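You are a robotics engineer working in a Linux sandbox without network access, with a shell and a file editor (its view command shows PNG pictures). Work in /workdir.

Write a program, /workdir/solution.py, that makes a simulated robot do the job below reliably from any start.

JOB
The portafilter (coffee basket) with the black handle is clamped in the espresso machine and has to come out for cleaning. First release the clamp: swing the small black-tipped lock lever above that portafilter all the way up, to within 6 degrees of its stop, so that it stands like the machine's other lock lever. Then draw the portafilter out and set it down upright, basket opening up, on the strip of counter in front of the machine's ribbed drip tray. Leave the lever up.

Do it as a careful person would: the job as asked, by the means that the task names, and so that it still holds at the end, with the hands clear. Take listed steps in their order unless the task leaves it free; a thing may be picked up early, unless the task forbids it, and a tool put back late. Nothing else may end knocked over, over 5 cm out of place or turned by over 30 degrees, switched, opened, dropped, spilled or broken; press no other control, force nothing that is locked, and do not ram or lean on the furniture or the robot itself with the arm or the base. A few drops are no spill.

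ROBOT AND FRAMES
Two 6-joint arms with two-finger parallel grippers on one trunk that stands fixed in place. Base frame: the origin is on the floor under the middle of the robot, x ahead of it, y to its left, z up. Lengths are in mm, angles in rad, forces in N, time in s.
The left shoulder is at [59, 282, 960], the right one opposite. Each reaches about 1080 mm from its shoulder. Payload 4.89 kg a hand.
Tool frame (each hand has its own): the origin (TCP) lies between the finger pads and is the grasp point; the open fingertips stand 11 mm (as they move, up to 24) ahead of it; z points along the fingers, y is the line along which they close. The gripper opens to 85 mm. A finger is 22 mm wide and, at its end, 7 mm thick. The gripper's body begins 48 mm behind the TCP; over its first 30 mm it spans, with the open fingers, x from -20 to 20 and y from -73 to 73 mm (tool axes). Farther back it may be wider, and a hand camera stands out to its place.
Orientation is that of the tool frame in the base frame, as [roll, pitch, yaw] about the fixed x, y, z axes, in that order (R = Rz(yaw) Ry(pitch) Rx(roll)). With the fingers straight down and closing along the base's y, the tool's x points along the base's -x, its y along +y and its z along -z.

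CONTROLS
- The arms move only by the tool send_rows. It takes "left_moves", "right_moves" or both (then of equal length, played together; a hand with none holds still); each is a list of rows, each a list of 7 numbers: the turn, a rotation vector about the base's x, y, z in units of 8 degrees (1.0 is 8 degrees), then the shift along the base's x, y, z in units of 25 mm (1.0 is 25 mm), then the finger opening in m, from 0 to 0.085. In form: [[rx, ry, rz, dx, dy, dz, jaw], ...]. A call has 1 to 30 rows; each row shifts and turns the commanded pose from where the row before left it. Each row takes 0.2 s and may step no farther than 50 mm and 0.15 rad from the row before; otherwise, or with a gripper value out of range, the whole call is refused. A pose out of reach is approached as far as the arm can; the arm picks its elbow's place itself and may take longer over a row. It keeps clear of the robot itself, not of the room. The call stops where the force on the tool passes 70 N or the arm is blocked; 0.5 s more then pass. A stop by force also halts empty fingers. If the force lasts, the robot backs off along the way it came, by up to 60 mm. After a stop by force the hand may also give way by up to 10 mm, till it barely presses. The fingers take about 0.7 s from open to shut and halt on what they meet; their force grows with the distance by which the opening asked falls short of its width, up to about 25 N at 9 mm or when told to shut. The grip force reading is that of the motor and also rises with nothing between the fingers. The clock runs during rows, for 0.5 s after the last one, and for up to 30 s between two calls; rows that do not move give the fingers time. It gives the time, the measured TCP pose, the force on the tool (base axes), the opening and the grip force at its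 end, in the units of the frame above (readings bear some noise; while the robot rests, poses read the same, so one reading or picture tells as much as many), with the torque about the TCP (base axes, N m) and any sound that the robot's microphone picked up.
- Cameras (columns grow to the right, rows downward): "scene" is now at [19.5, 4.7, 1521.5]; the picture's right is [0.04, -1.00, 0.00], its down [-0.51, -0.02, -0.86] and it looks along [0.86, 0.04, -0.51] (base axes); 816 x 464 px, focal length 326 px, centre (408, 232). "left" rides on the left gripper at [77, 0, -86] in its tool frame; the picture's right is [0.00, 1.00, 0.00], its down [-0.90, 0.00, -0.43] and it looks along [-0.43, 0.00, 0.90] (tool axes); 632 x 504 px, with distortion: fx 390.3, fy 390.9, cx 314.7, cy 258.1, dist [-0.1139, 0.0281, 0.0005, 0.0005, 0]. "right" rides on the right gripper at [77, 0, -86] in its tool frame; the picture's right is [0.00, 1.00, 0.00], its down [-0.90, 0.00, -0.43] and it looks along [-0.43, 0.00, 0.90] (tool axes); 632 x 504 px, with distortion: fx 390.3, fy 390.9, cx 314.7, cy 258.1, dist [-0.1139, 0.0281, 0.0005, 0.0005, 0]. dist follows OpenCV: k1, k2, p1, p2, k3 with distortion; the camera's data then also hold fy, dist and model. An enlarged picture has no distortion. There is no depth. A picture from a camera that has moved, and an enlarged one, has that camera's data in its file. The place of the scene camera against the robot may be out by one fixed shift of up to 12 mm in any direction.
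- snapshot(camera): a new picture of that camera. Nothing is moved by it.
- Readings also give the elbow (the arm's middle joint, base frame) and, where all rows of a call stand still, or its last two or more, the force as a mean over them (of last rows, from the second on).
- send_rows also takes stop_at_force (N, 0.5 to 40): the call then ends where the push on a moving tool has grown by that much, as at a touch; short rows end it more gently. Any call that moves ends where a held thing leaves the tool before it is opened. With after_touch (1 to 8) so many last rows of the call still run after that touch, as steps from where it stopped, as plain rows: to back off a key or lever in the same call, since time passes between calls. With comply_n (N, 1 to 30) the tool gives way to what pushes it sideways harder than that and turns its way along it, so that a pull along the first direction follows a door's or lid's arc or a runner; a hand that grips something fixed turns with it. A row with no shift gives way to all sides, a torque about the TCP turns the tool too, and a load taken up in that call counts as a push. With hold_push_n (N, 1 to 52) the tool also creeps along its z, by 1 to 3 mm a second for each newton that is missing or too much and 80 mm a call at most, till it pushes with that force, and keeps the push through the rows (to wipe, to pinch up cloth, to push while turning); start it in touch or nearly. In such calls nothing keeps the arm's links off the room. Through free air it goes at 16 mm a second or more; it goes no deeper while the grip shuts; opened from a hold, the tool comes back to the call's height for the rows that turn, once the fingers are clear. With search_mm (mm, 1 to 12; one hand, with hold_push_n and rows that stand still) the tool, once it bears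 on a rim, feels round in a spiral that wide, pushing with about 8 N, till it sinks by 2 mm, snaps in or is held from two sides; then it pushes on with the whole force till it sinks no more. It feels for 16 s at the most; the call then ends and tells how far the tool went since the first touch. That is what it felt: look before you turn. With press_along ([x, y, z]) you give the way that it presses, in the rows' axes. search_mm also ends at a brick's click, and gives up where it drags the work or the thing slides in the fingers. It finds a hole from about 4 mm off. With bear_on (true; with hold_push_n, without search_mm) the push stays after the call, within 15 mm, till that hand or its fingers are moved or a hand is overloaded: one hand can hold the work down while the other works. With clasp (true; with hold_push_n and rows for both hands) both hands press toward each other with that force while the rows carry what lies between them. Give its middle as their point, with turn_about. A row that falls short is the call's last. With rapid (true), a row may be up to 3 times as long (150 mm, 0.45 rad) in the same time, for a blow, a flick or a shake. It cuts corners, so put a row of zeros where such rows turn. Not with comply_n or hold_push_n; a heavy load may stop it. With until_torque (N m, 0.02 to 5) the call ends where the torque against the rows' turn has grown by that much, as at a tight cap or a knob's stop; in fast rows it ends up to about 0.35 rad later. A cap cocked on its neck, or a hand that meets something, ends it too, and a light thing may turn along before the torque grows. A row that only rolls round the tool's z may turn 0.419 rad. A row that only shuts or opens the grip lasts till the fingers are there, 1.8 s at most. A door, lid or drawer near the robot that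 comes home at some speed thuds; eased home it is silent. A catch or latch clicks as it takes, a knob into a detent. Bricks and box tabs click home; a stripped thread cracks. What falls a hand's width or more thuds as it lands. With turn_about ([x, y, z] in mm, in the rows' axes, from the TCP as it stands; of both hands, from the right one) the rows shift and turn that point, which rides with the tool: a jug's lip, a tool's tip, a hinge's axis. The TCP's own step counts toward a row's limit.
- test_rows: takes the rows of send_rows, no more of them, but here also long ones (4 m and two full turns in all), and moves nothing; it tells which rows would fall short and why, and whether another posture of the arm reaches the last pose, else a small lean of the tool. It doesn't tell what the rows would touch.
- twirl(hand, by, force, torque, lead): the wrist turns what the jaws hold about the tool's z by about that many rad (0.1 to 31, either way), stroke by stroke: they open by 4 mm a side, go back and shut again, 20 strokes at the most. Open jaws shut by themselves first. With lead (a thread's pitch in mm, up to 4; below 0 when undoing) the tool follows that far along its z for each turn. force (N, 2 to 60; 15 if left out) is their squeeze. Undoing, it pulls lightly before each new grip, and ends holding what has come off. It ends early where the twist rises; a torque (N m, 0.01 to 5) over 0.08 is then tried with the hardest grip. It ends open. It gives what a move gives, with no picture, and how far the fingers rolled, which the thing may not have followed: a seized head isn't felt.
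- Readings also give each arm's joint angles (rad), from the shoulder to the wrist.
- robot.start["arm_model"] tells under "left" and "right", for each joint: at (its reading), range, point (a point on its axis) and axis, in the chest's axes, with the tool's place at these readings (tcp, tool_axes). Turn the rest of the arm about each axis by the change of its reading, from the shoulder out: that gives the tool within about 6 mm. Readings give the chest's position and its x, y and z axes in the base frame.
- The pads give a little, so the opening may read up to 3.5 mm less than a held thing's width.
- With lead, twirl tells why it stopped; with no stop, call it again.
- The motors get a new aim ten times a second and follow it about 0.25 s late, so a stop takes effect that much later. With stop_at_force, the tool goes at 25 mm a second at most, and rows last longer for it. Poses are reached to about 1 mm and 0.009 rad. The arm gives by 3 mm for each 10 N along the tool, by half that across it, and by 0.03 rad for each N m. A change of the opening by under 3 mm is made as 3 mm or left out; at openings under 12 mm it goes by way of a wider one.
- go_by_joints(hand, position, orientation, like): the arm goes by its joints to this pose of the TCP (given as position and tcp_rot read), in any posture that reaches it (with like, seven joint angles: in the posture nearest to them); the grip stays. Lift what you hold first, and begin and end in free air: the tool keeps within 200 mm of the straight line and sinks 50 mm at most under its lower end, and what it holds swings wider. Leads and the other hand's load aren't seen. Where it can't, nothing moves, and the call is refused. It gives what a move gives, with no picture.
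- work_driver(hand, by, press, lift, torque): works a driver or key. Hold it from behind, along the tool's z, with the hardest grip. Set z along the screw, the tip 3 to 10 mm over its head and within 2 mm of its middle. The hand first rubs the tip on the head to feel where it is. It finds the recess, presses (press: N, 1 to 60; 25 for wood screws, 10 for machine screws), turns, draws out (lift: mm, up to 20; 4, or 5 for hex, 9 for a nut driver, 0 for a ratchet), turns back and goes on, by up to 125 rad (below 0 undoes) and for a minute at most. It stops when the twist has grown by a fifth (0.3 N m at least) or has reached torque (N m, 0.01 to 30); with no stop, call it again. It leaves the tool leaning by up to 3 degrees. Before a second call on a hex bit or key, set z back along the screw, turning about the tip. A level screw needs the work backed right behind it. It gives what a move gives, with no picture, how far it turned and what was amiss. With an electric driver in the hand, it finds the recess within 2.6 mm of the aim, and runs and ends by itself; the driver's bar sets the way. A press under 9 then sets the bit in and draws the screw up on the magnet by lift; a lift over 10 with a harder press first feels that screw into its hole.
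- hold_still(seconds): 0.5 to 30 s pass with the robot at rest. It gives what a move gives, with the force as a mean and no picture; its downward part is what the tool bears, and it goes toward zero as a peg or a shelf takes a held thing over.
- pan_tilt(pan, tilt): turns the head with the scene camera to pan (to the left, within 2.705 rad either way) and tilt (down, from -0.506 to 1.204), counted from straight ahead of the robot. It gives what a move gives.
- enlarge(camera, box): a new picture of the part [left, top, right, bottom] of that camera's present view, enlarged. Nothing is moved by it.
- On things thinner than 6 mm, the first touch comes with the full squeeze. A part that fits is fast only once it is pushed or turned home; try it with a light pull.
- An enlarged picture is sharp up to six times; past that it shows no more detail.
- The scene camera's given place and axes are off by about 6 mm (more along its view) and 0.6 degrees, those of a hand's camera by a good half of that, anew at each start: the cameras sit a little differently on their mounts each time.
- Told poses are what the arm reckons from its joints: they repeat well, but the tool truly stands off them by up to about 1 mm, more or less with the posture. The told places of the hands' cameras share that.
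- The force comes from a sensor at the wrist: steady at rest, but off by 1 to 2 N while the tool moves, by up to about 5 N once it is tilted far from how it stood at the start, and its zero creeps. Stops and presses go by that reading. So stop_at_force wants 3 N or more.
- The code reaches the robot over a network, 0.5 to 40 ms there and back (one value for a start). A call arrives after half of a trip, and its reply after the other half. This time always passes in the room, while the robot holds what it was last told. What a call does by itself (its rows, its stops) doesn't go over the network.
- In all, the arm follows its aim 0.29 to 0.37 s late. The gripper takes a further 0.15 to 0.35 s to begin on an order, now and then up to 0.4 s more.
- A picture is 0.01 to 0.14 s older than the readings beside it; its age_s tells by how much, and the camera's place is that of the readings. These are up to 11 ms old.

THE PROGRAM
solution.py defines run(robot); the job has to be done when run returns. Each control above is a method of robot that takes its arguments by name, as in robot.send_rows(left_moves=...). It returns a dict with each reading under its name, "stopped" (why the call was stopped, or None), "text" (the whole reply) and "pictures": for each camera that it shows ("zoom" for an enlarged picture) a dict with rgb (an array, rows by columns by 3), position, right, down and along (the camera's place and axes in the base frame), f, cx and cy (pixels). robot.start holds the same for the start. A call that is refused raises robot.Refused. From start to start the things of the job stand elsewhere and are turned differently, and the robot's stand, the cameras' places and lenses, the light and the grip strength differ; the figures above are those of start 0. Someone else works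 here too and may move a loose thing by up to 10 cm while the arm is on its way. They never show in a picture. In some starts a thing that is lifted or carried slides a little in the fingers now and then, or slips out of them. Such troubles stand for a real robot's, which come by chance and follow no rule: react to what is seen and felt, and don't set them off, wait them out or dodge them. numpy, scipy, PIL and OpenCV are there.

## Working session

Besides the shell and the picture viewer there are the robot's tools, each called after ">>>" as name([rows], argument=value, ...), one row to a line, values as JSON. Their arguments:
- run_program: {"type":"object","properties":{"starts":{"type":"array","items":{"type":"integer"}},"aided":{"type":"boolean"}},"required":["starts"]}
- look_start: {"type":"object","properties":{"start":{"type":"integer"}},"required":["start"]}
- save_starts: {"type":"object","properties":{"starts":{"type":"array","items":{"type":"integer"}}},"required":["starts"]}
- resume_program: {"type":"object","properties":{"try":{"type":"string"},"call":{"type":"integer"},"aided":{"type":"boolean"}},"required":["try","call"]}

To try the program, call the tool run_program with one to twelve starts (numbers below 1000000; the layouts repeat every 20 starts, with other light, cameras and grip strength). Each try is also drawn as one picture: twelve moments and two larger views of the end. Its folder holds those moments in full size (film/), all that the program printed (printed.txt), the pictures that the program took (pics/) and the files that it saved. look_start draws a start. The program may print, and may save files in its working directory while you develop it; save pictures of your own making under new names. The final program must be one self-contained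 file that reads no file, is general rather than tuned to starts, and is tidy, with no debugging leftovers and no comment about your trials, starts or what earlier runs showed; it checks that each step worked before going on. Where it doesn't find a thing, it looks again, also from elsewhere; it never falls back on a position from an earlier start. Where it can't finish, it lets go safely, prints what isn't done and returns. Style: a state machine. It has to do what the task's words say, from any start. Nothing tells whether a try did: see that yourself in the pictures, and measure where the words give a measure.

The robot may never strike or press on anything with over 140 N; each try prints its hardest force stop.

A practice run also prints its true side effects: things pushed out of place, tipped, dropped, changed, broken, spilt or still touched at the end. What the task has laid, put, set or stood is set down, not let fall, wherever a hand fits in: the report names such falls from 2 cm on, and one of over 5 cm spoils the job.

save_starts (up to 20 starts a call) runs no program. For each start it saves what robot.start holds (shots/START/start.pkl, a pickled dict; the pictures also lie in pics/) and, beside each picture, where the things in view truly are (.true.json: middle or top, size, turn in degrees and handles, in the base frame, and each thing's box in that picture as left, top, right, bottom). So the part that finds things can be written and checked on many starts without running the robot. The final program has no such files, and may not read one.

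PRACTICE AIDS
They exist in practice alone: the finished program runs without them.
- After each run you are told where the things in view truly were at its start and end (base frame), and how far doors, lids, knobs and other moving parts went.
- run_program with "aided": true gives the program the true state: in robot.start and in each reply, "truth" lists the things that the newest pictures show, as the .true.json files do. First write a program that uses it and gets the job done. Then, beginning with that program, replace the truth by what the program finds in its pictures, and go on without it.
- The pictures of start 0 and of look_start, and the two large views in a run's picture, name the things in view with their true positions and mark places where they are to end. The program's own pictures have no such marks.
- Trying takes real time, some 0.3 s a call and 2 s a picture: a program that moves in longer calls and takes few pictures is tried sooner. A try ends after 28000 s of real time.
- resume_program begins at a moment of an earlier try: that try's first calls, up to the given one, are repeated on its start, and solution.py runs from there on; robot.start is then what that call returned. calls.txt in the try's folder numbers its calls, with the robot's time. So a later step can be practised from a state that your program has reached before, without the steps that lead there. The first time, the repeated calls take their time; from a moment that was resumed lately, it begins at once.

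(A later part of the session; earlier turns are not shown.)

View /workdir/v/m0.png

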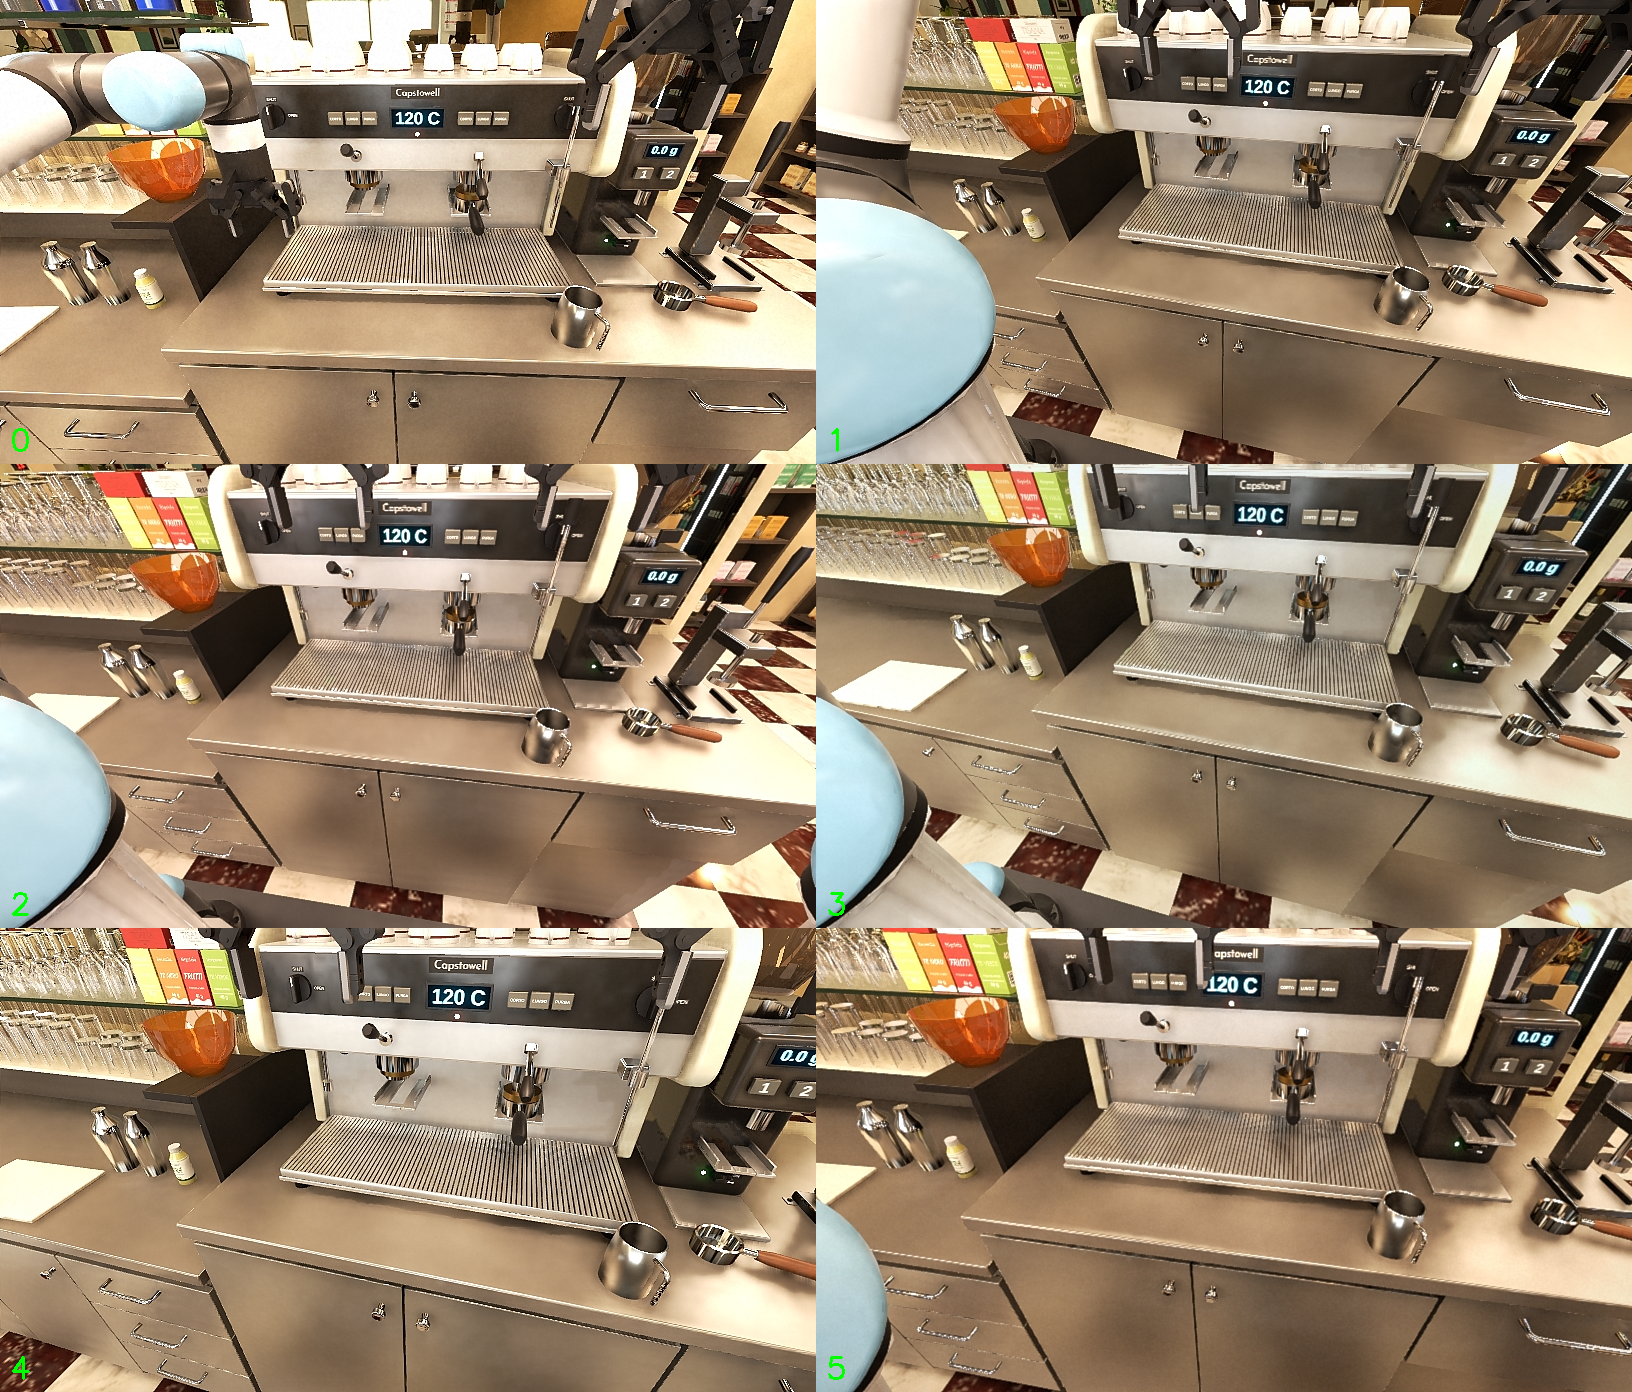

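View /workdir/v/m6.png

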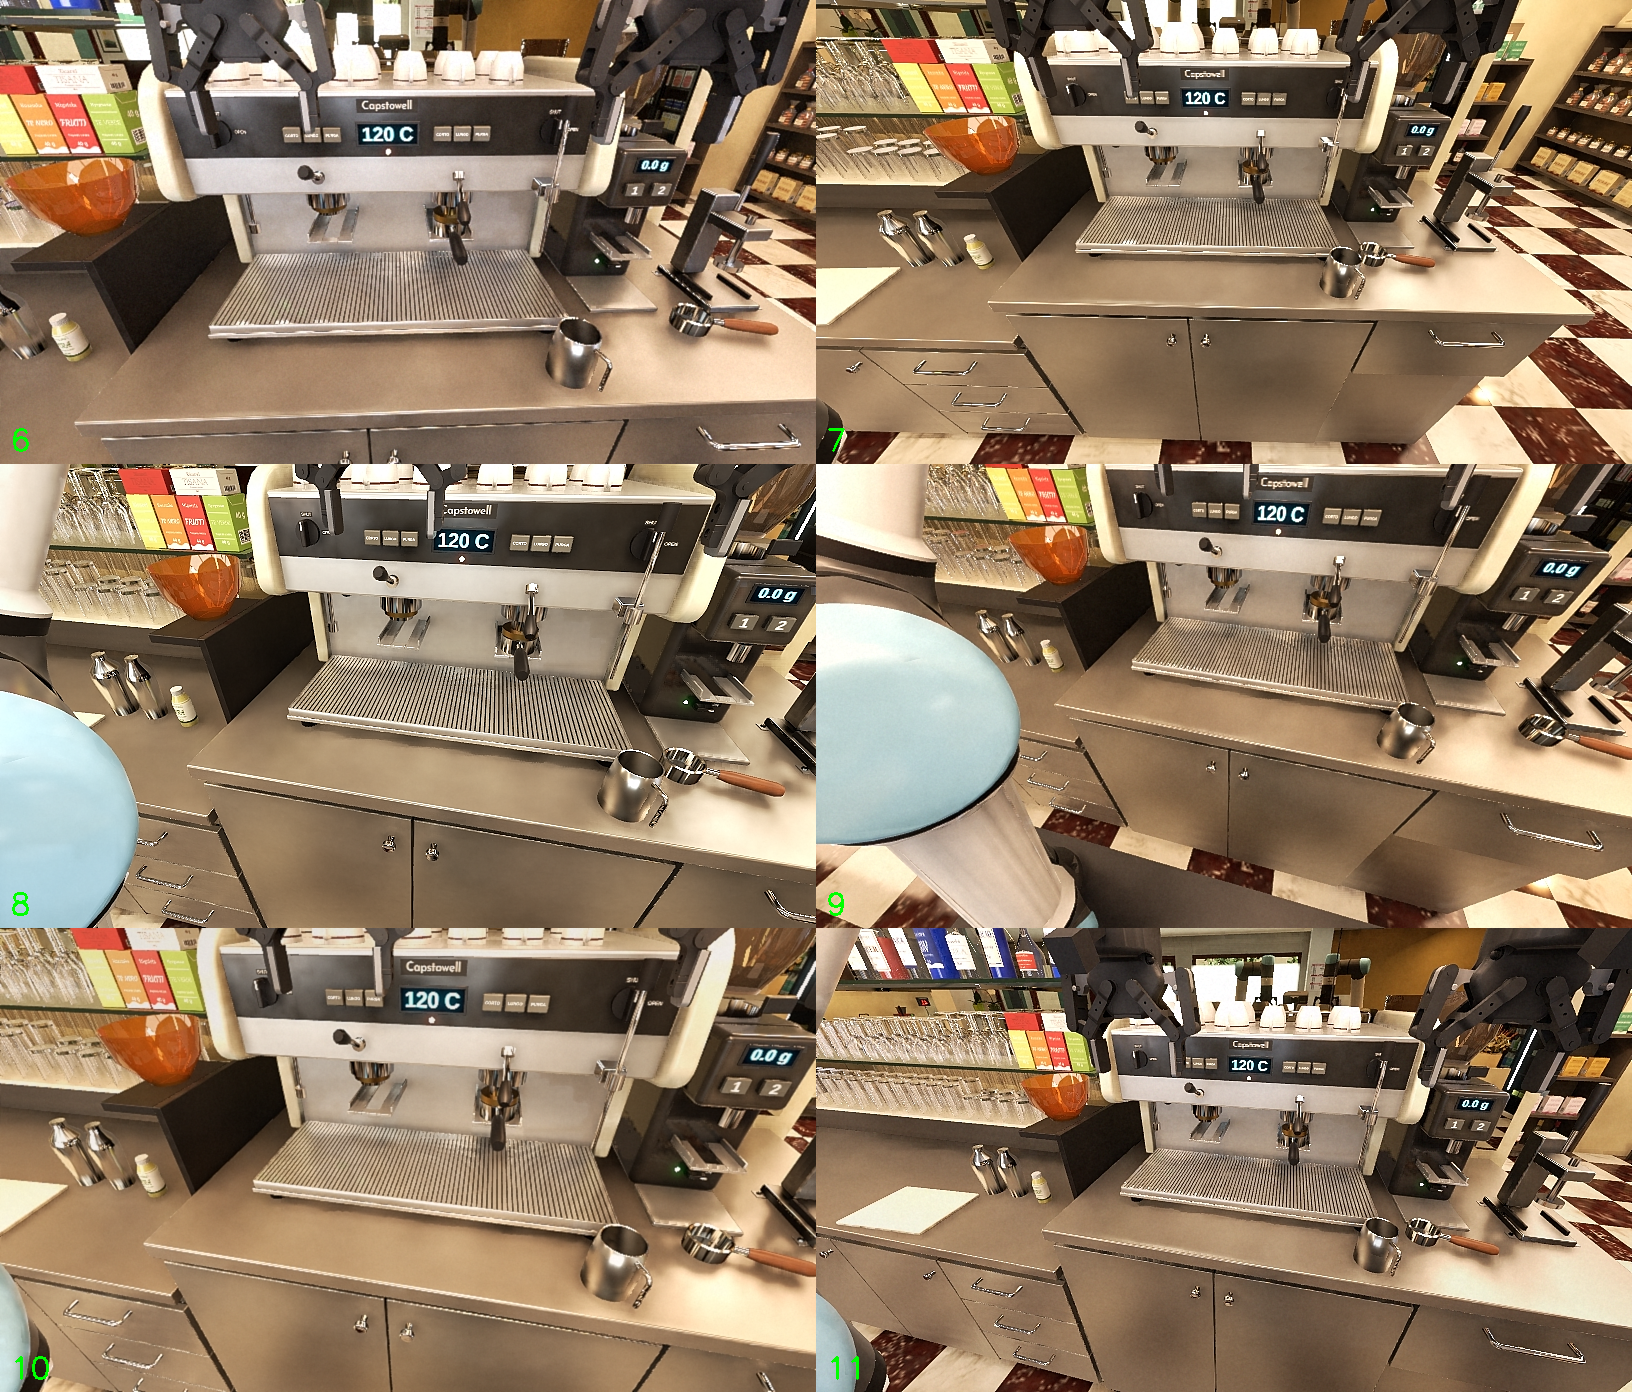

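View /workdir/v/m12.png

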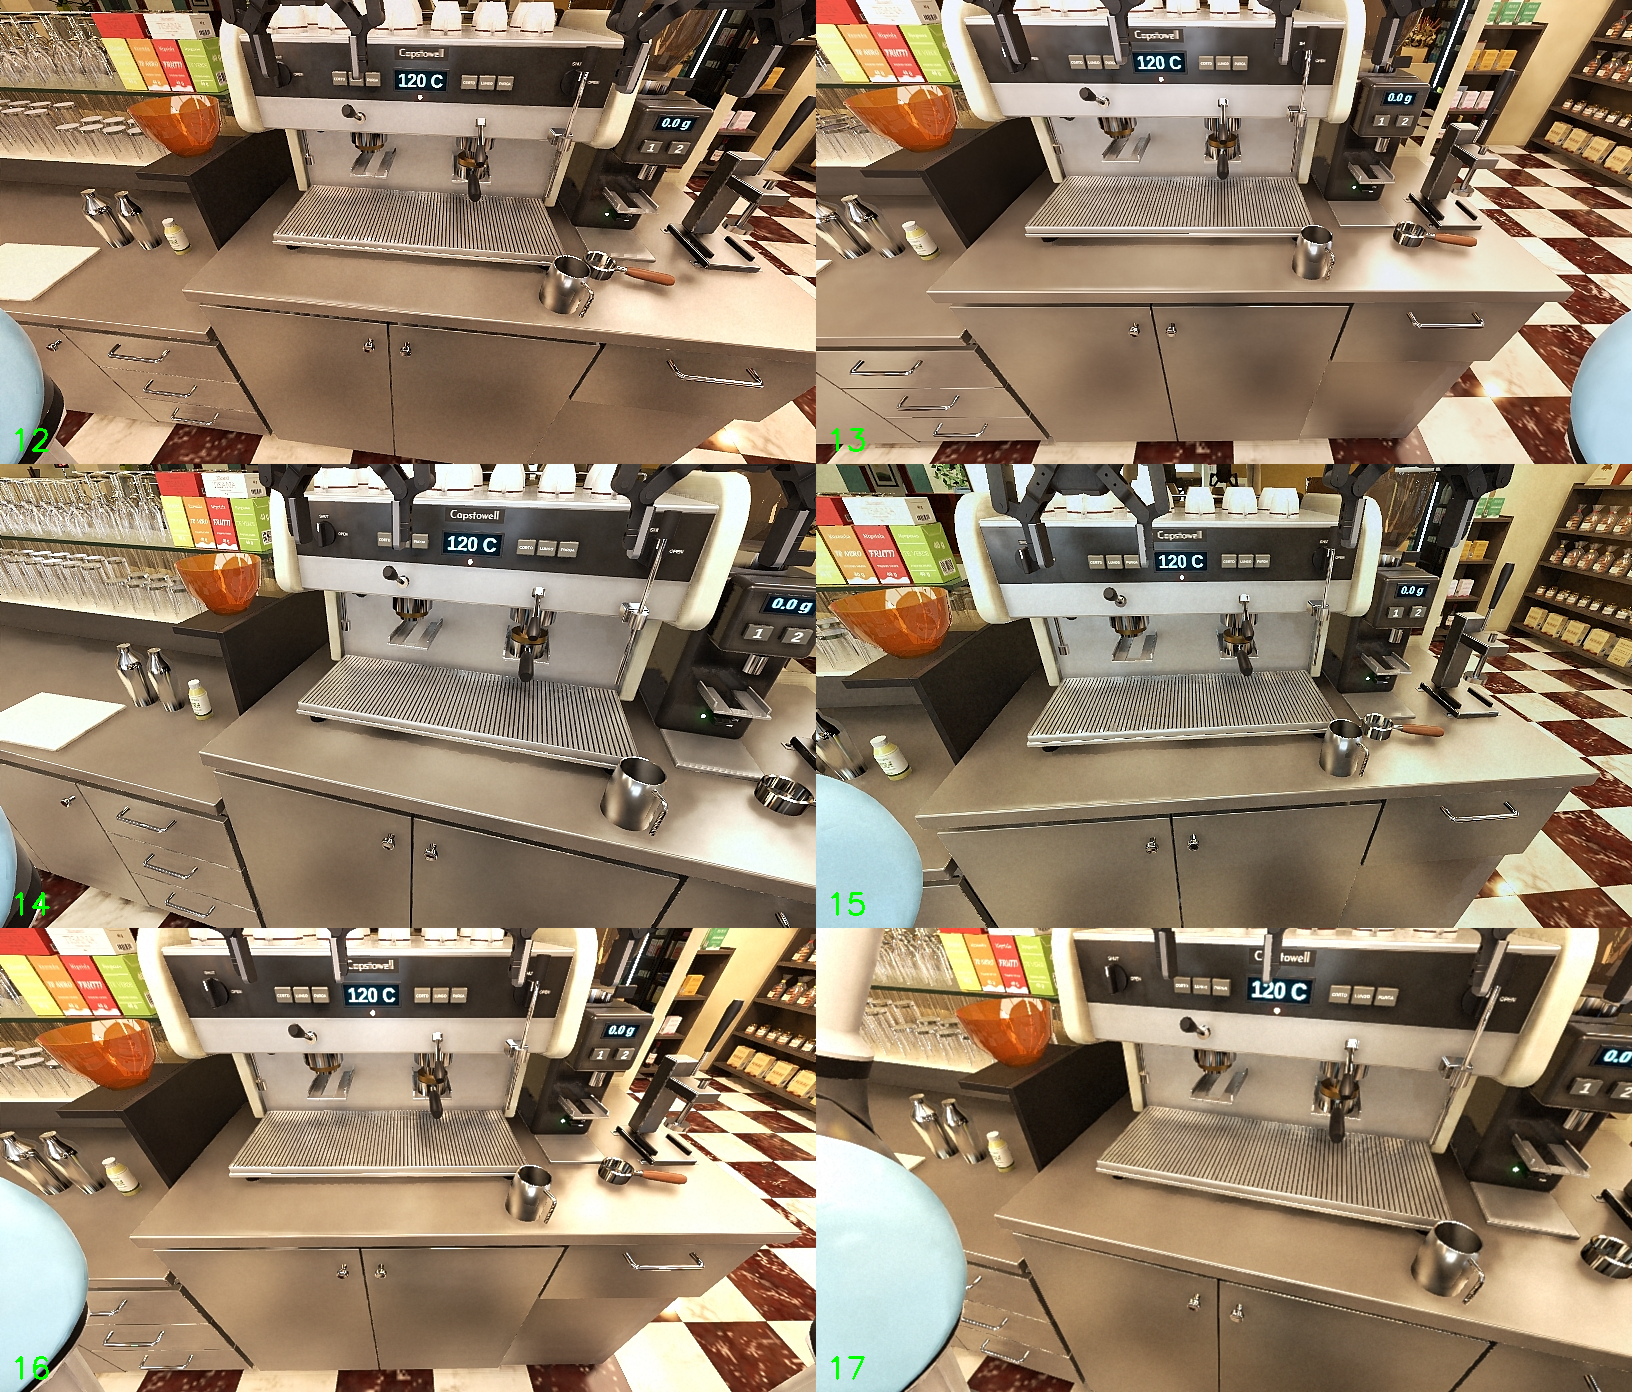

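```bash
cd /workdir; python3 -c "
import json,pickle
for i in range(20):
    t=json.load(open(f'shots/{i}/pics/000_scene.true.json'))['things']
    s=pickle.load(open(f'shots/{i}/start.pkl','rb'))
    print(i,'L',s['left_position'],s['left_tcp_rot'],'R',s['right_position'],s['right_tcp_rot'],'chest',s['chest position'],'cam',s['pictures']['scene']['position'],s['pictures']['scene']['f'],s['head pan, tilt'])
    for x in t:
        n=x['name']
        if 'lock' in n: print('    ',n,x['pivot'],x['handles'],x['axis'],x['now'],x['shut_open'])
        elif 'portaf' in n: print('    ',n,x['centre'],x['size'],x['yaw'],x['foot_top_z'])
        elif 'edge' in n: print('    ',x)
print({x['name'] for i in range(20) for x in json.load(open(f'shots/{i}/pics/000_scene.true.json'))['things']})
"
```

```text
0 L [512.9, 281.4, 1229.2] [3.141, 0.0, 3.14] R [333.3, -199.9, 1457.9] [-3.14, 0.0, -3.141] chest [0.1, 0.1, 960.0] cam [  19.5    4.7 1521.5] 325.9 [0.045, 0.534]
     right group lock lever [673.0, -115.0, 1315.0] [[602.0, -115.0, 1272.0]] [0.0, -1.0, 0.0] 55.0 [0.0, 55.0]
     black portafilter [681.0, -115.0, 1187.0] [73.0, 188.0, 34.0] -90.0 [1170.0, 1203.0]
     {'name': 'coffee station edge', 'top': [515.0, 30.0, 980.0], 'size': [840.0, 110.0], 'yaw': -90.0}
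     left group lock lever [673.0, 135.0, 1315.0] [[597.0, 135.0, 1348.0]] [0.0, -1.0, 0.0] 0.0 [0.0, 55.0]
1 L [365.2, 130.7, 1458.1] [-3.142, 0.0, 3.142] R [337.8, -191.1, 1457.7] [-3.142, 0.003, -3.142] chest [0.1, 0.1, 960.0] cam [  12.8   20.6 1509.6] 288.8 [0.204, 0.651]
     right group lock lever [623.0, -65.0, 1315.0] [[552.0, -65.0, 1272.0]] [0.0, -1.0, 0.0] 55.0 [0.0, 55.0]
     black portafilter [631.0, -65.0, 1187.0] [73.0, 188.0, 34.0] -90.0 [1170.0, 1203.0]
     {'name': 'coffee station edge', 'top': [465.0, 80.0, 980.0], 'size': [840.0, 110.0], 'yaw': -90.0}
     left group lock lever [623.0, 185.0, 1315.0] [[547.0, 185.0, 1348.0]] [0.0, -1.0, 0.0] 0.0 [0.0, 55.0]
2 L [353.3, 159.6, 1458.0] [-3.141, 0.0, 3.14] R [368.2, -122.3, 1457.5] [3.141, 0.0, -3.142] chest [-0.0, 0.1, 959.9] cam [  11.8   13.6 1504.9] 289.3 [0.138, 0.696]
     right group lock lever [623.0, -15.0, 1315.0] [[552.0, -15.0, 1272.0]] [0.0, -1.0, 0.0] 55.0 [0.0, 55.0]
     black portafilter [631.0, -15.0, 1187.0] [73.0, 188.0, 34.0] -90.0 [1170.0, 1203.0]
     {'name': 'coffee station edge', 'top': [465.0, 130.0, 980.0], 'size': [840.0, 110.0], 'yaw': -90.0}
     left group lock lever [623.0, 235.0, 1315.0] [[547.0, 235.0, 1348.0]] [0.0, -1.0, 0.0] 0.0 [0.0, 55.0]
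3 L [346.2, 175.0, 1457.5] [-3.142, 0.0, 3.141] R [369.4, -119.0, 1457.3] [3.141, -0.002, 3.14] chest [0.1, 0.2, 960.1] cam [   9.7   23.7 1504.7] 309.5 [0.243, 0.7]
     right group lock lever [673.0, -15.0, 1315.0] [[602.0, -15.0, 1272.0]] [0.0, -1.0, 0.0] 55.0 [0.0, 55.0]
     black portafilter [681.0, -15.0, 1187.0] [73.0, 188.0, 34.0] -90.0 [1170.0, 1203.0]
     {'name': 'coffee station edge', 'top': [515.0, 130.0, 980.0], 'size': [840.0, 110.0], 'yaw': -90.0}
     left group lock lever [673.0, 235.0, 1315.0] [[597.0, 235.0, 1348.0]] [0.0, -1.0, 0.0] 0.0 [0.0, 55.0]
4 L [333.7, 198.1, 1457.7] [3.141, 0.0, -3.142] R [364.4, -133.7, 1457.2] [-3.141, -0.002, 3.141] chest [0.2, -0.0, 959.9] cam [  14.3   26.5 1516.3] 378.7 [0.258, 0.585]
     right group lock lever [673.0, -15.0, 1315.0] [[602.0, -15.0, 1272.0]] [0.0, -1.0, 0.0] 55.0 [0.0, 55.0]
     black portafilter [681.0, -15.0, 1187.0] [73.0, 188.0, 34.0] -90.0 [1170.0, 1203.0]
     {'name': 'coffee station edge', 'top': [515.0, 130.0, 980.0], 'size': [840.0, 110.0], 'yaw': -90.0}
     left group lock lever [673.0, 235.0, 1315.0] [[597.0, 235.0, 1348.0]] [0.0, -1.0, 0.0] 0.0 [0.0, 55.0]
5 L [362.7, 139.1, 1457.7] [-3.141, 0.0, 3.138] R [371.8, -111.0, 1457.2] [-3.14, 0.0, 3.141] chest [-0.0, 0.1, 959.8] cam [  15.1   15.6 1512.7] 369.6 [0.154, 0.62]
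     right group lock lever [673.0, -15.0, 1315.0] [[602.0, -15.0, 1272.0]] [0.0, -1.0, 0.0] 55.0 [0.0, 55.0]
     black portafilter [681.0, -15.0, 1187.0] [73.0, 188.0, 34.0] -90.0 [1170.0, 1203.0]
     {'name': 'coffee station edge', 'top': [515.0, 130.0, 980.0], 'size': [840.0, 110.0], 'yaw': -90.0}
     left group lock lever [673.0, 235.0, 1315.0] [[597.0, 235.0, 1348.0]] [0.0, -1.0, 0.0] 0.0 [0.0, 55.0]
6 L [367.8, 124.1, 1457.9] [-3.142, 0.0, -3.141] R [318.1, -222.2, 1457.4] [3.142, -0.002, 3.14] chest [-0.0, -0.1, 960.1] cam [  21.2   -3.8 1527.7] 346.5 [-0.037, 0.476]
     right group lock lever [623.0, -115.0, 1315.0] [[552.0, -115.0, 1272.0]] [0.0, -1.0, 0.0] 55.0 [0.0, 55.0]
     black portafilter [631.0, -115.0, 1187.0] [73.0, 188.0, 34.0] -90.0 [1170.0, 1203.0]
     {'name': 'coffee station edge', 'top': [465.0, 30.0, 980.0], 'size': [840.0, 110.0], 'yaw': -90.0}
     left group lock lever [623.0, 135.0, 1315.0] [[547.0, 135.0, 1348.0]] [0.0, -1.0, 0.0] 0.0 [0.0, 55.0]
7 L [353.1, 160.4, 1457.9] [3.142, 0.0, -3.141] R [347.8, -172.4, 1457.7] [3.141, 0.0, 3.14] chest [-0.0, 0.1, 959.8] cam [  16.4    2.3 1513.1] 281.1 [0.023, 0.616]
     right group lock lever [673.0, -65.0, 1315.0] [[602.0, -65.0, 1272.0]] [0.0, -1.0, 0.0] 55.0 [0.0, 55.0]
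     black portafilter [681.0, -65.0, 1187.0] [73.0, 188.0, 34.0] -90.0 [1170.0, 1203.0]
     {'name': 'coffee station edge', 'top': [515.0, 80.0, 980.0], 'size': [840.0, 110.0], 'yaw': -90.0}
     left group lock lever [673.0, 185.0, 1315.0] [[597.0, 185.0, 1348.0]] [0.0, -1.0, 0.0] 0.0 [0.0, 55.0]
8 L [370.1, 114.9, 1457.6] [3.141, 0.0, 3.14] R [336.4, -193.2, 1457.8] [-3.141, 0.0, 3.14] chest [-0.0, -0.0, 960.1] cam [  15.    22.  1515.3] 361.9 [0.215, 0.595]
     right group lock lever [673.0, -65.0, 1315.0] [[602.0, -65.0, 1272.0]] [0.0, -1.0, 0.0] 55.0 [0.0, 55.0]
     black portafilter [681.0, -65.0, 1187.0] [73.0, 188.0, 34.0] -90.0 [1170.0, 1203.0]
     {'name': 'coffee station edge', 'top': [515.0, 80.0, 980.0], 'size': [840.0, 110.0], 'yaw': -90.0}
     left group lock lever [673.0, 185.0, 1315.0] [[597.0, 185.0, 1348.0]] [0.0, -1.0, 0.0] 0.0 [0.0, 55.0]
9 L [366.4, 125.1, 1457.9] [-3.141, -0.002, 3.14] R [353.3, -159.9, 1457.8] [3.14, 0.0, 3.14] chest [0.0, -0.1, 959.9] cam [   7.5   22.2 1500. ] 279.2 [0.234, 0.747]
     right group lock lever [623.0, -65.0, 1315.0] [[552.0, -65.0, 1272.0]] [0.0, -1.0, 0.0] 55.0 [0.0, 55.0]
     black portafilter [631.0, -65.0, 1187.0] [73.0, 188.0, 34.0] -90.0 [1170.0, 1203.0]
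     {'name': 'coffee station edge', 'top': [465.0, 80.0, 980.0], 'size': [840.0, 110.0], 'yaw': -90.0}
     left group lock lever [623.0, 185.0, 1315.0] [[547.0, 185.0, 1348.0]] [0.0, -1.0, 0.0] 0.0 [0.0, 55.0]
10 L [350.8, 163.5, 1457.4] [-3.14, -0.003, 3.142] R [350.4, -165.6, 1457.3] [3.141, -0.002, 3.14] chest [0.2, -0.1, 959.9] cam [  15.2   20.3 1514.9] 372.6 [0.199, 0.599]
     right group lock lever [623.0, -15.0, 1315.0] [[552.0, -15.0, 1272.0]] [0.0, -1.0, 0.0] 55.0 [0.0, 55.0]
     black portafilter [631.0, -15.0, 1187.0] [73.0, 188.0, 34.0] -90.0 [1170.0, 1203.0]
     {'name': 'coffee station edge', 'top': [465.0, 130.0, 980.0], 'size': [840.0, 110.0], 'yaw': -90.0}
     left group lock lever [623.0, 235.0, 1315.0] [[547.0, 235.0, 1348.0]] [0.0, -1.0, 0.0] 0.0 [0.0, 55.0]
11 L [336.7, 193.4, 1457.8] [3.14, 0.0, 3.14] R [350.5, -167.1, 1457.7] [-3.142, 0.0, -3.141] chest [-0.1, 0.1, 959.9] cam [  18.4   21.3 1525.1] 292.6 [0.201, 0.501]
     right group lock lever [723.0, -15.0, 1315.0] [[652.0, -15.0, 1272.0]] [0.0, -1.0, 0.0] 55.0 [0.0, 55.0]
     black portafilter [731.0, -15.0, 1187.0] [73.0, 188.0, 34.0] -90.0 [1170.0, 1203.0]
     {'name': 'coffee station edge', 'top': [565.0, 130.0, 980.0], 'size': [840.0, 110.0], 'yaw': -90.0}
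     left group lock lever [723.0, 235.0, 1315.0] [[647.0, 235.0, 1348.0]] [0.0, -1.0, 0.0] 0.0 [0.0, 55.0]
12 L [360.3, 144.7, 1457.7] [3.14, 0.0, 3.14] R [336.7, -192.3, 1458.1] [3.142, 0.0, 3.14] chest [-0.0, 0.2, 959.9] cam [  15.2   11.6 1511.6] 309.9 [0.113, 0.63]
     right group lock lever [673.0, -65.0, 1315.0] [[602.0, -65.0, 1272.0]] [0.0, -1.0, 0.0] 55.0 [0.0, 55.0]
     black portafilter [681.0, -65.0, 1187.0] [73.0, 188.0, 34.0] -90.0 [1170.0, 1203.0]
     {'name': 'coffee station edge', 'top': [515.0, 80.0, 980.0], 'size': [840.0, 110.0], 'yaw': -90.0}
     left group lock lever [673.0, 185.0, 1315.0] [[597.0, 185.0, 1348.0]] [0.0, -1.0, 0.0] 0.0 [0.0, 55.0]
13 L [366.0, 129.8, 1457.3] [-3.141, -0.002, 3.142] R [370.3, -115.9, 1458.0] [-3.141, 0.0, 3.142] chest [-0.1, 0.3, 960.1] cam [ 1.5400e+01 -1.0000e+00  1.5106e+03] 315.9 [-0.009, 0.641]
     right group lock lever [723.0, -15.0, 1315.0] [[652.0, -15.0, 1272.0]] [0.0, -1.0, 0.0] 55.0 [0.0, 55.0]
     black portafilter [731.0, -15.0, 1187.0] [73.0, 188.0, 34.0] -90.0 [1170.0, 1203.0]
     {'name': 'coffee station edge', 'top': [565.0, 130.0, 980.0], 'size': [840.0, 110.0], 'yaw': -90.0}
     left group lock lever [723.0, 235.0, 1315.0] [[647.0, 235.0, 1348.0]] [0.0, -1.0, 0.0] 0.0 [0.0, 55.0]
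14 L [348.3, 170.9, 1458.1] [-3.14, 0.0, 3.14] R [371.9, -110.1, 1457.6] [-3.141, 0.0, 3.142] chest [-0.1, 0.1, 960.1] cam [  14.7   29.  1519.1] 382.3 [0.281, 0.559]
     right group lock lever [723.0, -15.0, 1315.0] [[652.0, -15.0, 1272.0]] [0.0, -1.0, 0.0] 55.0 [0.0, 55.0]
     black portafilter [731.0, -15.0, 1187.0] [73.0, 188.0, 34.0] -90.0 [1170.0, 1203.0]
     {'name': 'coffee station edge', 'top': [565.0, 130.0, 980.0], 'size': [840.0, 110.0], 'yaw': -90.0}
     left group lock lever [723.0, 235.0, 1315.0] [[647.0, 235.0, 1348.0]] [0.0, -1.0, 0.0] 0.0 [0.0, 55.0]
15 L [378.9, 83.5, 1457.6] [3.14, 0.0, 3.14] R [336.2, -193.8, 1480.2] [3.141, 0.0, -3.141] chest [-0.0, 0.0, 960.0] cam [  18.5   -9.6 1519.8] 343.3 [-0.091, 0.552]
     right group lock lever [723.0, -115.0, 1315.0] [[652.0, -115.0, 1272.0]] [0.0, -1.0, 0.0] 55.0 [0.0, 55.0]
     black portafilter [731.0, -115.0, 1187.0] [73.0, 188.0, 34.0] -90.0 [1170.0, 1203.0]
     {'name': 'coffee station edge', 'top': [565.0, 30.0, 980.0], 'size': [840.0, 110.0], 'yaw': -90.0}
     left group lock lever [723.0, 135.0, 1315.0] [[647.0, 135.0, 1348.0]] [0.0, -1.0, 0.0] 0.0 [0.0, 55.0]
16 L [370.4, 114.7, 1458.3] [-3.14, 0.0, -3.14] R [353.7, -159.3, 1457.7] [3.141, 0.0, 3.141] chest [0.2, 0.0, 960.0] cam [ 1.3800e+01 -9.0000e-01  1.5071e+03] 300.5 [-0.009, 0.675]
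     right group lock lever [623.0, -65.0, 1315.0] [[552.0, -65.0, 1272.0]] [0.0, -1.0, 0.0] 55.0 [0.0, 55.0]
     black portafilter [631.0, -65.0, 1187.0] [73.0, 188.0, 34.0] -90.0 [1170.0, 1203.0]
     {'name': 'coffee station edge', 'top': [465.0, 80.0, 980.0], 'size': [840.0, 110.0], 'yaw': -90.0}
     left group lock lever [623.0, 185.0, 1315.0] [[547.0, 185.0, 1348.0]] [0.0, -1.0, 0.0] 0.0 [0.0, 55.0]
17 L [363.4, 136.0, 1457.6] [3.142, 0.0, 3.141] R [366.2, -128.1, 1457.6] [3.142, 0.0, 3.141] chest [-0.1, -0.1, 960.0] cam [  11.9   26.7 1510.8] 361.4 [0.265, 0.639]
     right group lock lever [623.0, -15.0, 1315.0] [[552.0, -15.0, 1272.0]] [0.0, -1.0, 0.0] 55.0 [0.0, 55.0]
     black portafilter [631.0, -15.0, 1187.0] [73.0, 188.0, 34.0] -90.0 [1170.0, 1203.0]
     {'name': 'coffee station edge', 'top': [465.0, 130.0, 980.0], 'size': [840.0, 110.0], 'yaw': -90.0}
     left group lock lever [623.0, 235.0, 1315.0] [[547.0, 235.0, 1348.0]] [0.0, -1.0, 0.0] 0.0 [0.0, 55.0]
18 L [358.7, 150.0, 1457.9] [-3.142, 0.0, 3.138] R [373.9, -103.2, 1458.0] [3.142, 0.002, 3.14] chest [0.1, 0.2, 960.0] cam [  15.7   15.3 1513.8] 307.6 [0.148, 0.609]
     right group lock lever [723.0, -15.0, 1315.0] [[652.0, -15.0, 1272.0]] [0.0, -1.0, 0.0] 55.0 [0.0, 55.0]
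     black portafilter [731.0, -15.0, 1187.0] [73.0, 188.0, 34.0] -90.0 [1170.0, 1203.0]
     {'name': 'coffee station edge', 'top': [565.0, 130.0, 980.0], 'size': [840.0, 110.0], 'yaw': -90.0}
     left group lock lever [723.0, 235.0, 1315.0] [[647.0, 235.0, 1348.0]] [0.0, -1.0, 0.0] 0.0 [0.0, 55.0]
19 L [373.7, 104.9, 1457.5] [-3.142, 0.0, 3.14] R [331.2, -201.9, 1457.8] [3.142, 0.0, 3.14] chest [0.0, -0.0, 960.1] cam [  17.1    4.3 1514.7] 368.6 [0.042, 0.6]
     right group lock lever [623.0, -65.0, 1315.0] [[552.0, -65.0, 1272.0]] [0.0, -1.0, 0.0] 55.0 [0.0, 55.0]
     black portafilter [631.0, -65.0, 1187.0] [73.0, 188.0, 34.0] -90.0 [1170.0, 1203.0]
     {'name': 'coffee station edge', 'top': [465.0, 80.0, 980.0], 'size': [840.0, 110.0], 'yaw': -90.0}
     left group lock lever [623.0, 185.0, 1315.0] [[547.0, 185.0, 1348.0]] [0.0, -1.0, 0.0] 0.0 [0.0, 55.0]
{'right flush key', 'right long key', 'left flush key', 'right short key', 'cappuccino cup', 'steam wand', 'hot water knob', 'left long key', 'coffee station edge', 'espresso cup', 'black portafilter', 'left short key', 'steam knob', 'right group lock lever', 'left group piston', 'left group lock lever', 'right group piston'}
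```

```bash
cd /workdir; cat > solution.py <<'EOF'
import numpy as np, pickle, os
def run(robot):
    print(os.getcwd(), [a for a in dir(robot) if not a.startswith('_')])
    pics=[]
    for box in ([440,100,600,230],[330,70,490,200],[380,20,600,110],[170,180,450,340],[560,260,816,400]):
        r=robot.enlarge(camera='scene',box=box)
        print(r['text'], list(r.keys()))
        p=r['pictures']['zoom']; print({k:(v if k!='rgb' else v.shape) for k,v in p.items()})
        pics.append(p)
    r=robot.test_rows(right_moves=[[0,-11,0,0,0,-4,0.085]])
    print(r)
    r=robot.test_rows(right_moves=[[0,0,22.5,0,0,0,0.085],[0,-11,0,4,0,-4,0.085]])
    print(r)
EOF
```

```text
(no output)
```

>>> run_program(starts=[4], aided=true)

```text
start 4: the program ran to its end; ended at 0 s after 7 calls; force stops 0; side effects: none; picture: runs/002_start4/film.png
truly, at the start (base frame, mm): right group lock lever middle [627.0, -15.0, 1287.0], turned to 55.0 degrees (shut 0.0, open 55.0); black portafilter middle [681.0, -15.0, 1187.0], turned -90.0 degrees; coffee station edge top [515.0, 130.0, 980.0], turned -90.0 degrees; steam wand middle [628.0, -170.0, 1370.0], slid to 0.0 (shut 0.0, open 105.0); steam knob middle [665.0, -170.0, 1395.0], turned to 0.0 degrees (shut 0.0, open 90.0); left group lock lever middle [624.0, 235.0, 1336.0], turned to 0.0 degrees (shut 0.0, open 55.0); right flush key middle [671.0, -48.0, 1390.0], slid to -0.0 (shut 0.0, open 4.0); right long key middle [671.0, -15.0, 1390.0], slid to -0.0 (shut 0.0, open 4.0); left flush key middle [671.0, 202.0, 1390.0], slid to -0.0 (shut 0.0, open 4.0); left long key middle [671.0, 235.0, 1390.0], slid to -0.0 (shut 0.0, open 4.0); right short key middle [671.0, 18.0, 1390.0], slid to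 -0.0 (shut 0.0, open 4.0); left short key middle [671.0, 268.0, 1390.0], slid to -0.0 (shut 0.0, open 4.0); hot water knob middle [666.0, 390.0, 1395.0], turned to 0.0 degrees (shut 0.0, open 90.0); espresso cup middle [749.0, -105.0, 1486.0], turned 180.0 degrees; espresso cup middle [749.0, -18.0, 1486.0], turned 180.0 degrees; cappuccino cup middle [749.0, 170.0, 1491.0], turned 180.0 degrees
truly, at the end (base frame, mm): right group lock lever middle [627.0, -15.0, 1287.0], turned to 55.0 degrees (shut 0.0, open 55.0); black portafilter middle [681.0, -15.0, 1187.0], turned -90.0 degrees; coffee station edge top [515.0, 130.0, 980.0], turned -90.0 degrees; steam wand middle [628.0, -170.0, 1370.0], slid to 0.0 (shut 0.0, open 105.0); steam knob middle [665.0, -170.0, 1395.0], turned to 0.0 degrees (shut 0.0, open 90.0); left group lock lever middle [624.0, 235.0, 1336.0], turned to 0.0 degrees (shut 0.0, open 55.0); right flush key middle [671.0, -48.0, 1390.0], slid to -0.0 (shut 0.0, open 4.0); right long key middle [671.0, -15.0, 1390.0], slid to -0.0 (shut 0.0, open 4.0); left flush key middle [671.0, 202.0, 1390.0], slid to -0.0 (shut 0.0, open 4.0); left long key middle [671.0, 235.0, 1390.0], slid to -0.0 (shut 0.0, open 4.0); right short key middle [671.0, 18.0, 1390.0], slid to -0.0 (shut 0.0, open 4.0); left short key middle [671.0, 268.0, 1390.0], slid to -0.0 (shut 0.0, open 4.0); hot water knob middle [666.0, 390.0, 1395.0], turned to 0.0 degrees (shut 0.0, open 90.0); espresso cup middle [749.0, -105.0, 1486.0], turned 180.0 degrees; espresso cup middle [749.0, -18.0, 1486.0], turned 180.0 degrees; cappuccino cup middle [749.0, 170.0, 1491.0], turned 180.0 degrees
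truly, parts that move: right group lock lever turns from 0 (shut) to 55 (open) degrees: 55 at the start, 55 to 55 on the way, 55 at the end; steam wand slides from 0 (shut) to 105 (open) mm: 0 at the start, 0 to 0 on the way, 0 at the end; steam knob turns from 0 (shut) to 90 (open) degrees: 0 at the start, 0 to 0 on the way, 0 at the end; left group lock lever turns from 0 (shut) to 55 (open) degrees: 0 at the start, 0 to 0 on the way, 0 at the end; right flush key slides from 0 (shut) to 4 (open) mm: -0 at the start, -0 to -0 on the way, -0 at the end; right long key slides from 0 (shut) to 4 (open) mm: -0 at the start, -0 to -0 on the way, -0 at the end; left flush key slides from 0 (shut) to 4 (open) mm: -0 at the start, -0 to -0 on the way, -0 at the end; left long key slides from 0 (shut) to 4 (open) mm: -0 at the start, -0 to -0 on the way, -0 at the end
p_z': [1170.0, 1203.0]}, {'name': 'coffee station edge', 'top': [515.0, 130.0, 980.0], 'size': [840.0, 110.0], 'yaw': -90.0}, {'name': 'steam wand', 'centre': [628.0, -170.0, 1370.0], 'handles': [[628.0, -170.0, 1438.0]], 'moves': 'slides', 'axis': [0.0, 0.0, -1.0], 'now': 0.0, 'shut_open': [0.0, 105.0]}, {'name': 'steam knob', 'centre': [665.0, -170.0, 1395.0], 'handles': [[657.0, -170.0, 1395.0]], 'moves': 'turns', 'axis': [1.0, 0.0, 0.0], 'pivot': [676.0, -170.0, 1395.0], 'now': 0.0, 'shut_open': [0.0, 90.0]}, {'name': 'left group lock lever', 'centre': [624.0, 235.0, 1336.0], 'handles': [[597.0, 235.0, 1348.0]], 'moves': 'turns', 'axis': [0.0, -1.0, 0.0], 'pivot': [673.0, 235.0, 1315.0], 'now': 0.0, 'shut_open': [0.0, 55.0]}, {'name': 'right flush key', 'centre': [671.0, -48.0, 1390.0], 'handles': [[667.0, -48.0, 1390.0]], 'moves': 'slides', 'axis': [1.0, 0.0, 0.0], 'now': -0.0, 'shut_open': [0.0, 4.0]}, {'name':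 'right long key', 'centre': [671.0, -15.0, 1390.0], 'handles': [[667.0, -15.0, 1390.0]], 'moves': 'slides', 'axis': [1.0, 0.0, 0.0], 'now': -0.0, 'shut_open': [0.0, 4.0]}, {'name': 'left flush key', 'centre': [671.0, 202.0, 1390.0], 'handles': [[667.0, 202.0, 1390.0]], 'moves': 'slides', 'axis': [1.0, 0.0, 0.0], 'now': -0.0, 'shut_open': [0.0, 4.0]}, {'name': 'left long key', 'centre': [671.0, 235.0, 1390.0], 'handles': [[667.0, 235.0, 1390.0]], 'moves': 'slides', 'axis': [1.0, 0.0, 0.0], 'now': -0.0, 'shut_open': [0.0, 4.0]}, {'name': 'right short key', 'centre': [671.0, 18.0, 1390.0], 'handles': [[667.0, 18.0, 1390.0]], 'moves': 'slides', 'axis': [1.0, 0.0, 0.0], 'now': -0.0, 'shut_open': [0.0, 4.0]}, {'name': 'left short key', 'centre': [671.0, 268.0, 1390.0], 'handles': [[667.0, 268.0, 1390.0]], 'moves': 'slides', 'axis': [1.0, 0.0, 0.0], 'now': -0.0, 'shut_open': [0.0, 4.0]}, {'name': 'hot water knob', 'centre': [666.0, 390.0, 1395.0], 'handles': [[657.0, 390.0, 1395.0]], 'moves': 'turns', 'axis': [1.0, 0.0, 0.0], 'pivot': [676.0, 390.0, 1395.0], 'now': 0.0, 'shut_open': [0.0, 90.0]}, {'name': 'espresso cup', 'centre': [749.0, -105.0, 1486.0], 'size': [84.0, 59.0, 52.0], 'yaw': 180.0, 'tilt': 180, 'foot_top_z': [1460.0, 1512.0]}, {'name': 'espresso cup', 'centre': [749.0, -18.0, 1486.0], 'size': [84.0, 59.0, 52.0], 'yaw': 180.0, 'tilt': 180, 'foot_top_z': [1460.0, 1512.0]}, {'name': 'cappuccino cup', 'centre': [749.0, 170.0, 1491.0], 'size': [112.0, 86.0, 62.0], 'yaw': 180.0, 'tilt': 180, 'foot_top_z': [1460.0, 1522.0]}], 'pictures': {}}
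```

```bash
cd /workdir; ls -R runs | head -40; cut -c1-700 runs/002_start4/printed.txt; cat runs/002_start4/calls.txt
```

```text
runs:
002_start4

runs/002_start4:
calls.txt
film
film.png
pics
printed.txt
solution.py

runs/002_start4/film:
00_0s.png
01_0s.png
02_0s.png
03_0s.png
04_0s.png
05_0s.png
06_0s.png
07_0s.png
08_0s.png
09_0s.png
10_0s.png
11_0s.png

runs/002_start4/pics:
000_left.json
000_left.png
000_right.json
000_right.png
000_scene.json
000_scene.png
001_zoom.json
001_zoom.png
002_zoom.json
002_zoom.png
003_zoom.json
003_zoom.png
004_zoom.json
004_zoom.png
/workdir/runs/002_start4 ['Refused', 'start']
3.57 times; it has an f, cx and cy of its own ['stopped', 'text', '3.57 times; it has an f, cx and cy of its own', 'truth', 'pictures']
{'position': array([  14.4,   26.5, 1516.3]), 'right': array([ 0.2552, -0.9669,  0.    ]), 'down': array([-0.5336, -0.1408, -0.8339]), 'along': array([ 0.8063,  0.2128, -0.5518]), 'f': 1351.8, 'cx': 8.2, 'cy': 471.1, 'age_s': 0.044, 'rgb': (464, 816, 3)}
3.57 times; it has an f, cx and cy of its own ['stopped', 'text', '3.57 times; it has an f, cx and cy of its own', 'truth', 'pictures']
{'position': array([  14.4,   26.5, 1516.3]), 'right': array([ 0.2553, -0.9669,  0.    ]), 'down': array([-0.5336, -0.1409, -0.8339]), 'along': array([ 0.8063,  0.2129, -0.5518]), 'f': 1351.8, 'cx': 400.9, 'cy': 578.2, 'age_s': 0.018, 'rgb': (464, 816, 3)}
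3.71 times; it has an f, cx and cy of its own ['stopped', 'text', '3.71 times; it has an f, cx and cy of its own', 'truth', 'pictures']
{'position': array([  14.3,   26.5, 1516.3]), 'right': array([ 0.2553, -0.9669,  0.    ]), 'down': array([-0.5336, -0.1409, -0.8339]), 'along': array([ 0.8063,  0.2129, -0.5518]), 'f': 1404.8, 'cx': 103.9, 'cy': 851.4, 'age_s': 0.025, 'rgb': (464, 816, 3)}
2.90 times; it has an f, cx and cy of its own ['stopped', 'text', '2.90 times; it has an f, cx and cy of its own', 'truth', 'pictures']
{'position': array([  14.3,   26.5, 1516.3]), 'right': array([ 0.2553, -0.9669,  0.    ]), 'down': array([-0.5335, -0.1409, -0.834 ]), 'along': array([ 0.8063,  0.2129, -0.5518]), 'f': 1098.4, 'cx': 692.2, 'cy': 150.8, 'age_s': 0.032, 'rgb': (464, 816, 3)}
3.19 times; it has an f, cx and cy of its own ['stopped', 'text', '3.19 times; it has an f, cx and cy of its own', 'truth', 'pictures']
{'position': array([  14.3,   26.5, 1516.3]), 'right': array([ 0.2553, -0.9669,  0.    ]), 'down': array([-0.5335, -0.1409, -0.834 ]), 'along': array([ 0.8063,  0.2129, -0.5518]), 'f': 1207.2, 'cx': -484.5, 'cy': -80.4, 'age_s': 0.038, 'rgb': (464, 816, 3)}
{'stopped': None, 'text': 'every row is in reach', 'every row is in reach': '', 'truth': [{'name': 'right group lock lever', 'centre': [627.0, -15.0, 1287.0], 'handles': [[602.0, -15.0, 1272.0]], 'moves': 'turns', 'axis': [0.0, -1.0, 0.0], 'pivot': [673.0, -15.0, 1315.0], 'now': 55.0, 'shut_open': [0.0, 55.0]}, {'name': 'black portafilter', 'centre': [681.0, -15.0, 1187.0], 'size': [73.0, 188.0, 34.0], 'yaw': -90.0, 'tilt': 0, 'foot_top_z': [1170.0, 1203.0]}, {'name': 'coffee station edge', 'top': [515.0, 130.0, 980.0], 'size': [840.0, 110.0], 'yaw': -90.0}, {'name': 'steam wand', 'centre': [628.0, -170.0, 1370.0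], 'handles': [[628.0, -170.0, 1438.0]], 'moves': 'slides', 'axis': [0.0, 0.0, -
{'stopped': None, 'text': 'right hand would fall short: row 2 (row 2: joint 6 at its end (1 is at the shoulder); short by 6.0 mm and 0.07 rad; another posture of the arm reaches the last pose)', 'right hand would fall short': 'row 2 (row 2: joint 6 at its end (1 is at the shoulder); short by 6.0 mm and 0.07 rad; another posture of the arm reaches the last pose)', 'truth': [{'name': 'right group lock lever', 'centre': [627.0, -15.0, 1287.0], 'handles': [[602.0, -15.0, 1272.0]], 'moves': 'turns', 'axis': [0.0, -1.0, 0.0], 'pivot': [673.0, -15.0, 1315.0], 'now': 55.0, 'shut_open': [0.0, 55.0]}, {'name': 'black portafilter', 'centre': [681.0, -15.0, 1187.0], 'size': [73.0, 188.0, 34.0], 'yaw': -
1 0.1 s enlarge
2 0.1 s enlarge
3 0.1 s enlarge
4 0.2 s enlarge
5 0.2 s enlarge
6 0.2 s test_rows
7 0.3 s test_rows
```

```bash
cd /workdir; cat > mont.py <<'EOF'
import sys,cv2,numpy as np
out,cols=sys.argv[1],int(sys.argv[2]); ims=[cv2.imread(f) for f in sys.argv[3:]]
h=max(i.shape[0] for i in ims); w=max(i.shape[1] for i in ims)
rows=(len(ims)+cols-1)//cols
M=np.zeros((rows*h,cols*w,3),np.uint8)
for k,i in enumerate(ims):
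    M[k//cols*h:k//cols*h+i.shape[0],k%cols*w:k%cols*w+i.shape[1]]=i
if M.shape[1]>1900:
    s=1900/M.shape[1]; M=cv2.resize(M,None,fx=s,fy=s,interpolation=cv2.INTER_AREA)
cv2.imwrite(out,M)
EOF
python3 mont.py v/a.png 2 runs/002_start4/pics/00[1245]_zoom.png
```

```text
(no output)
```

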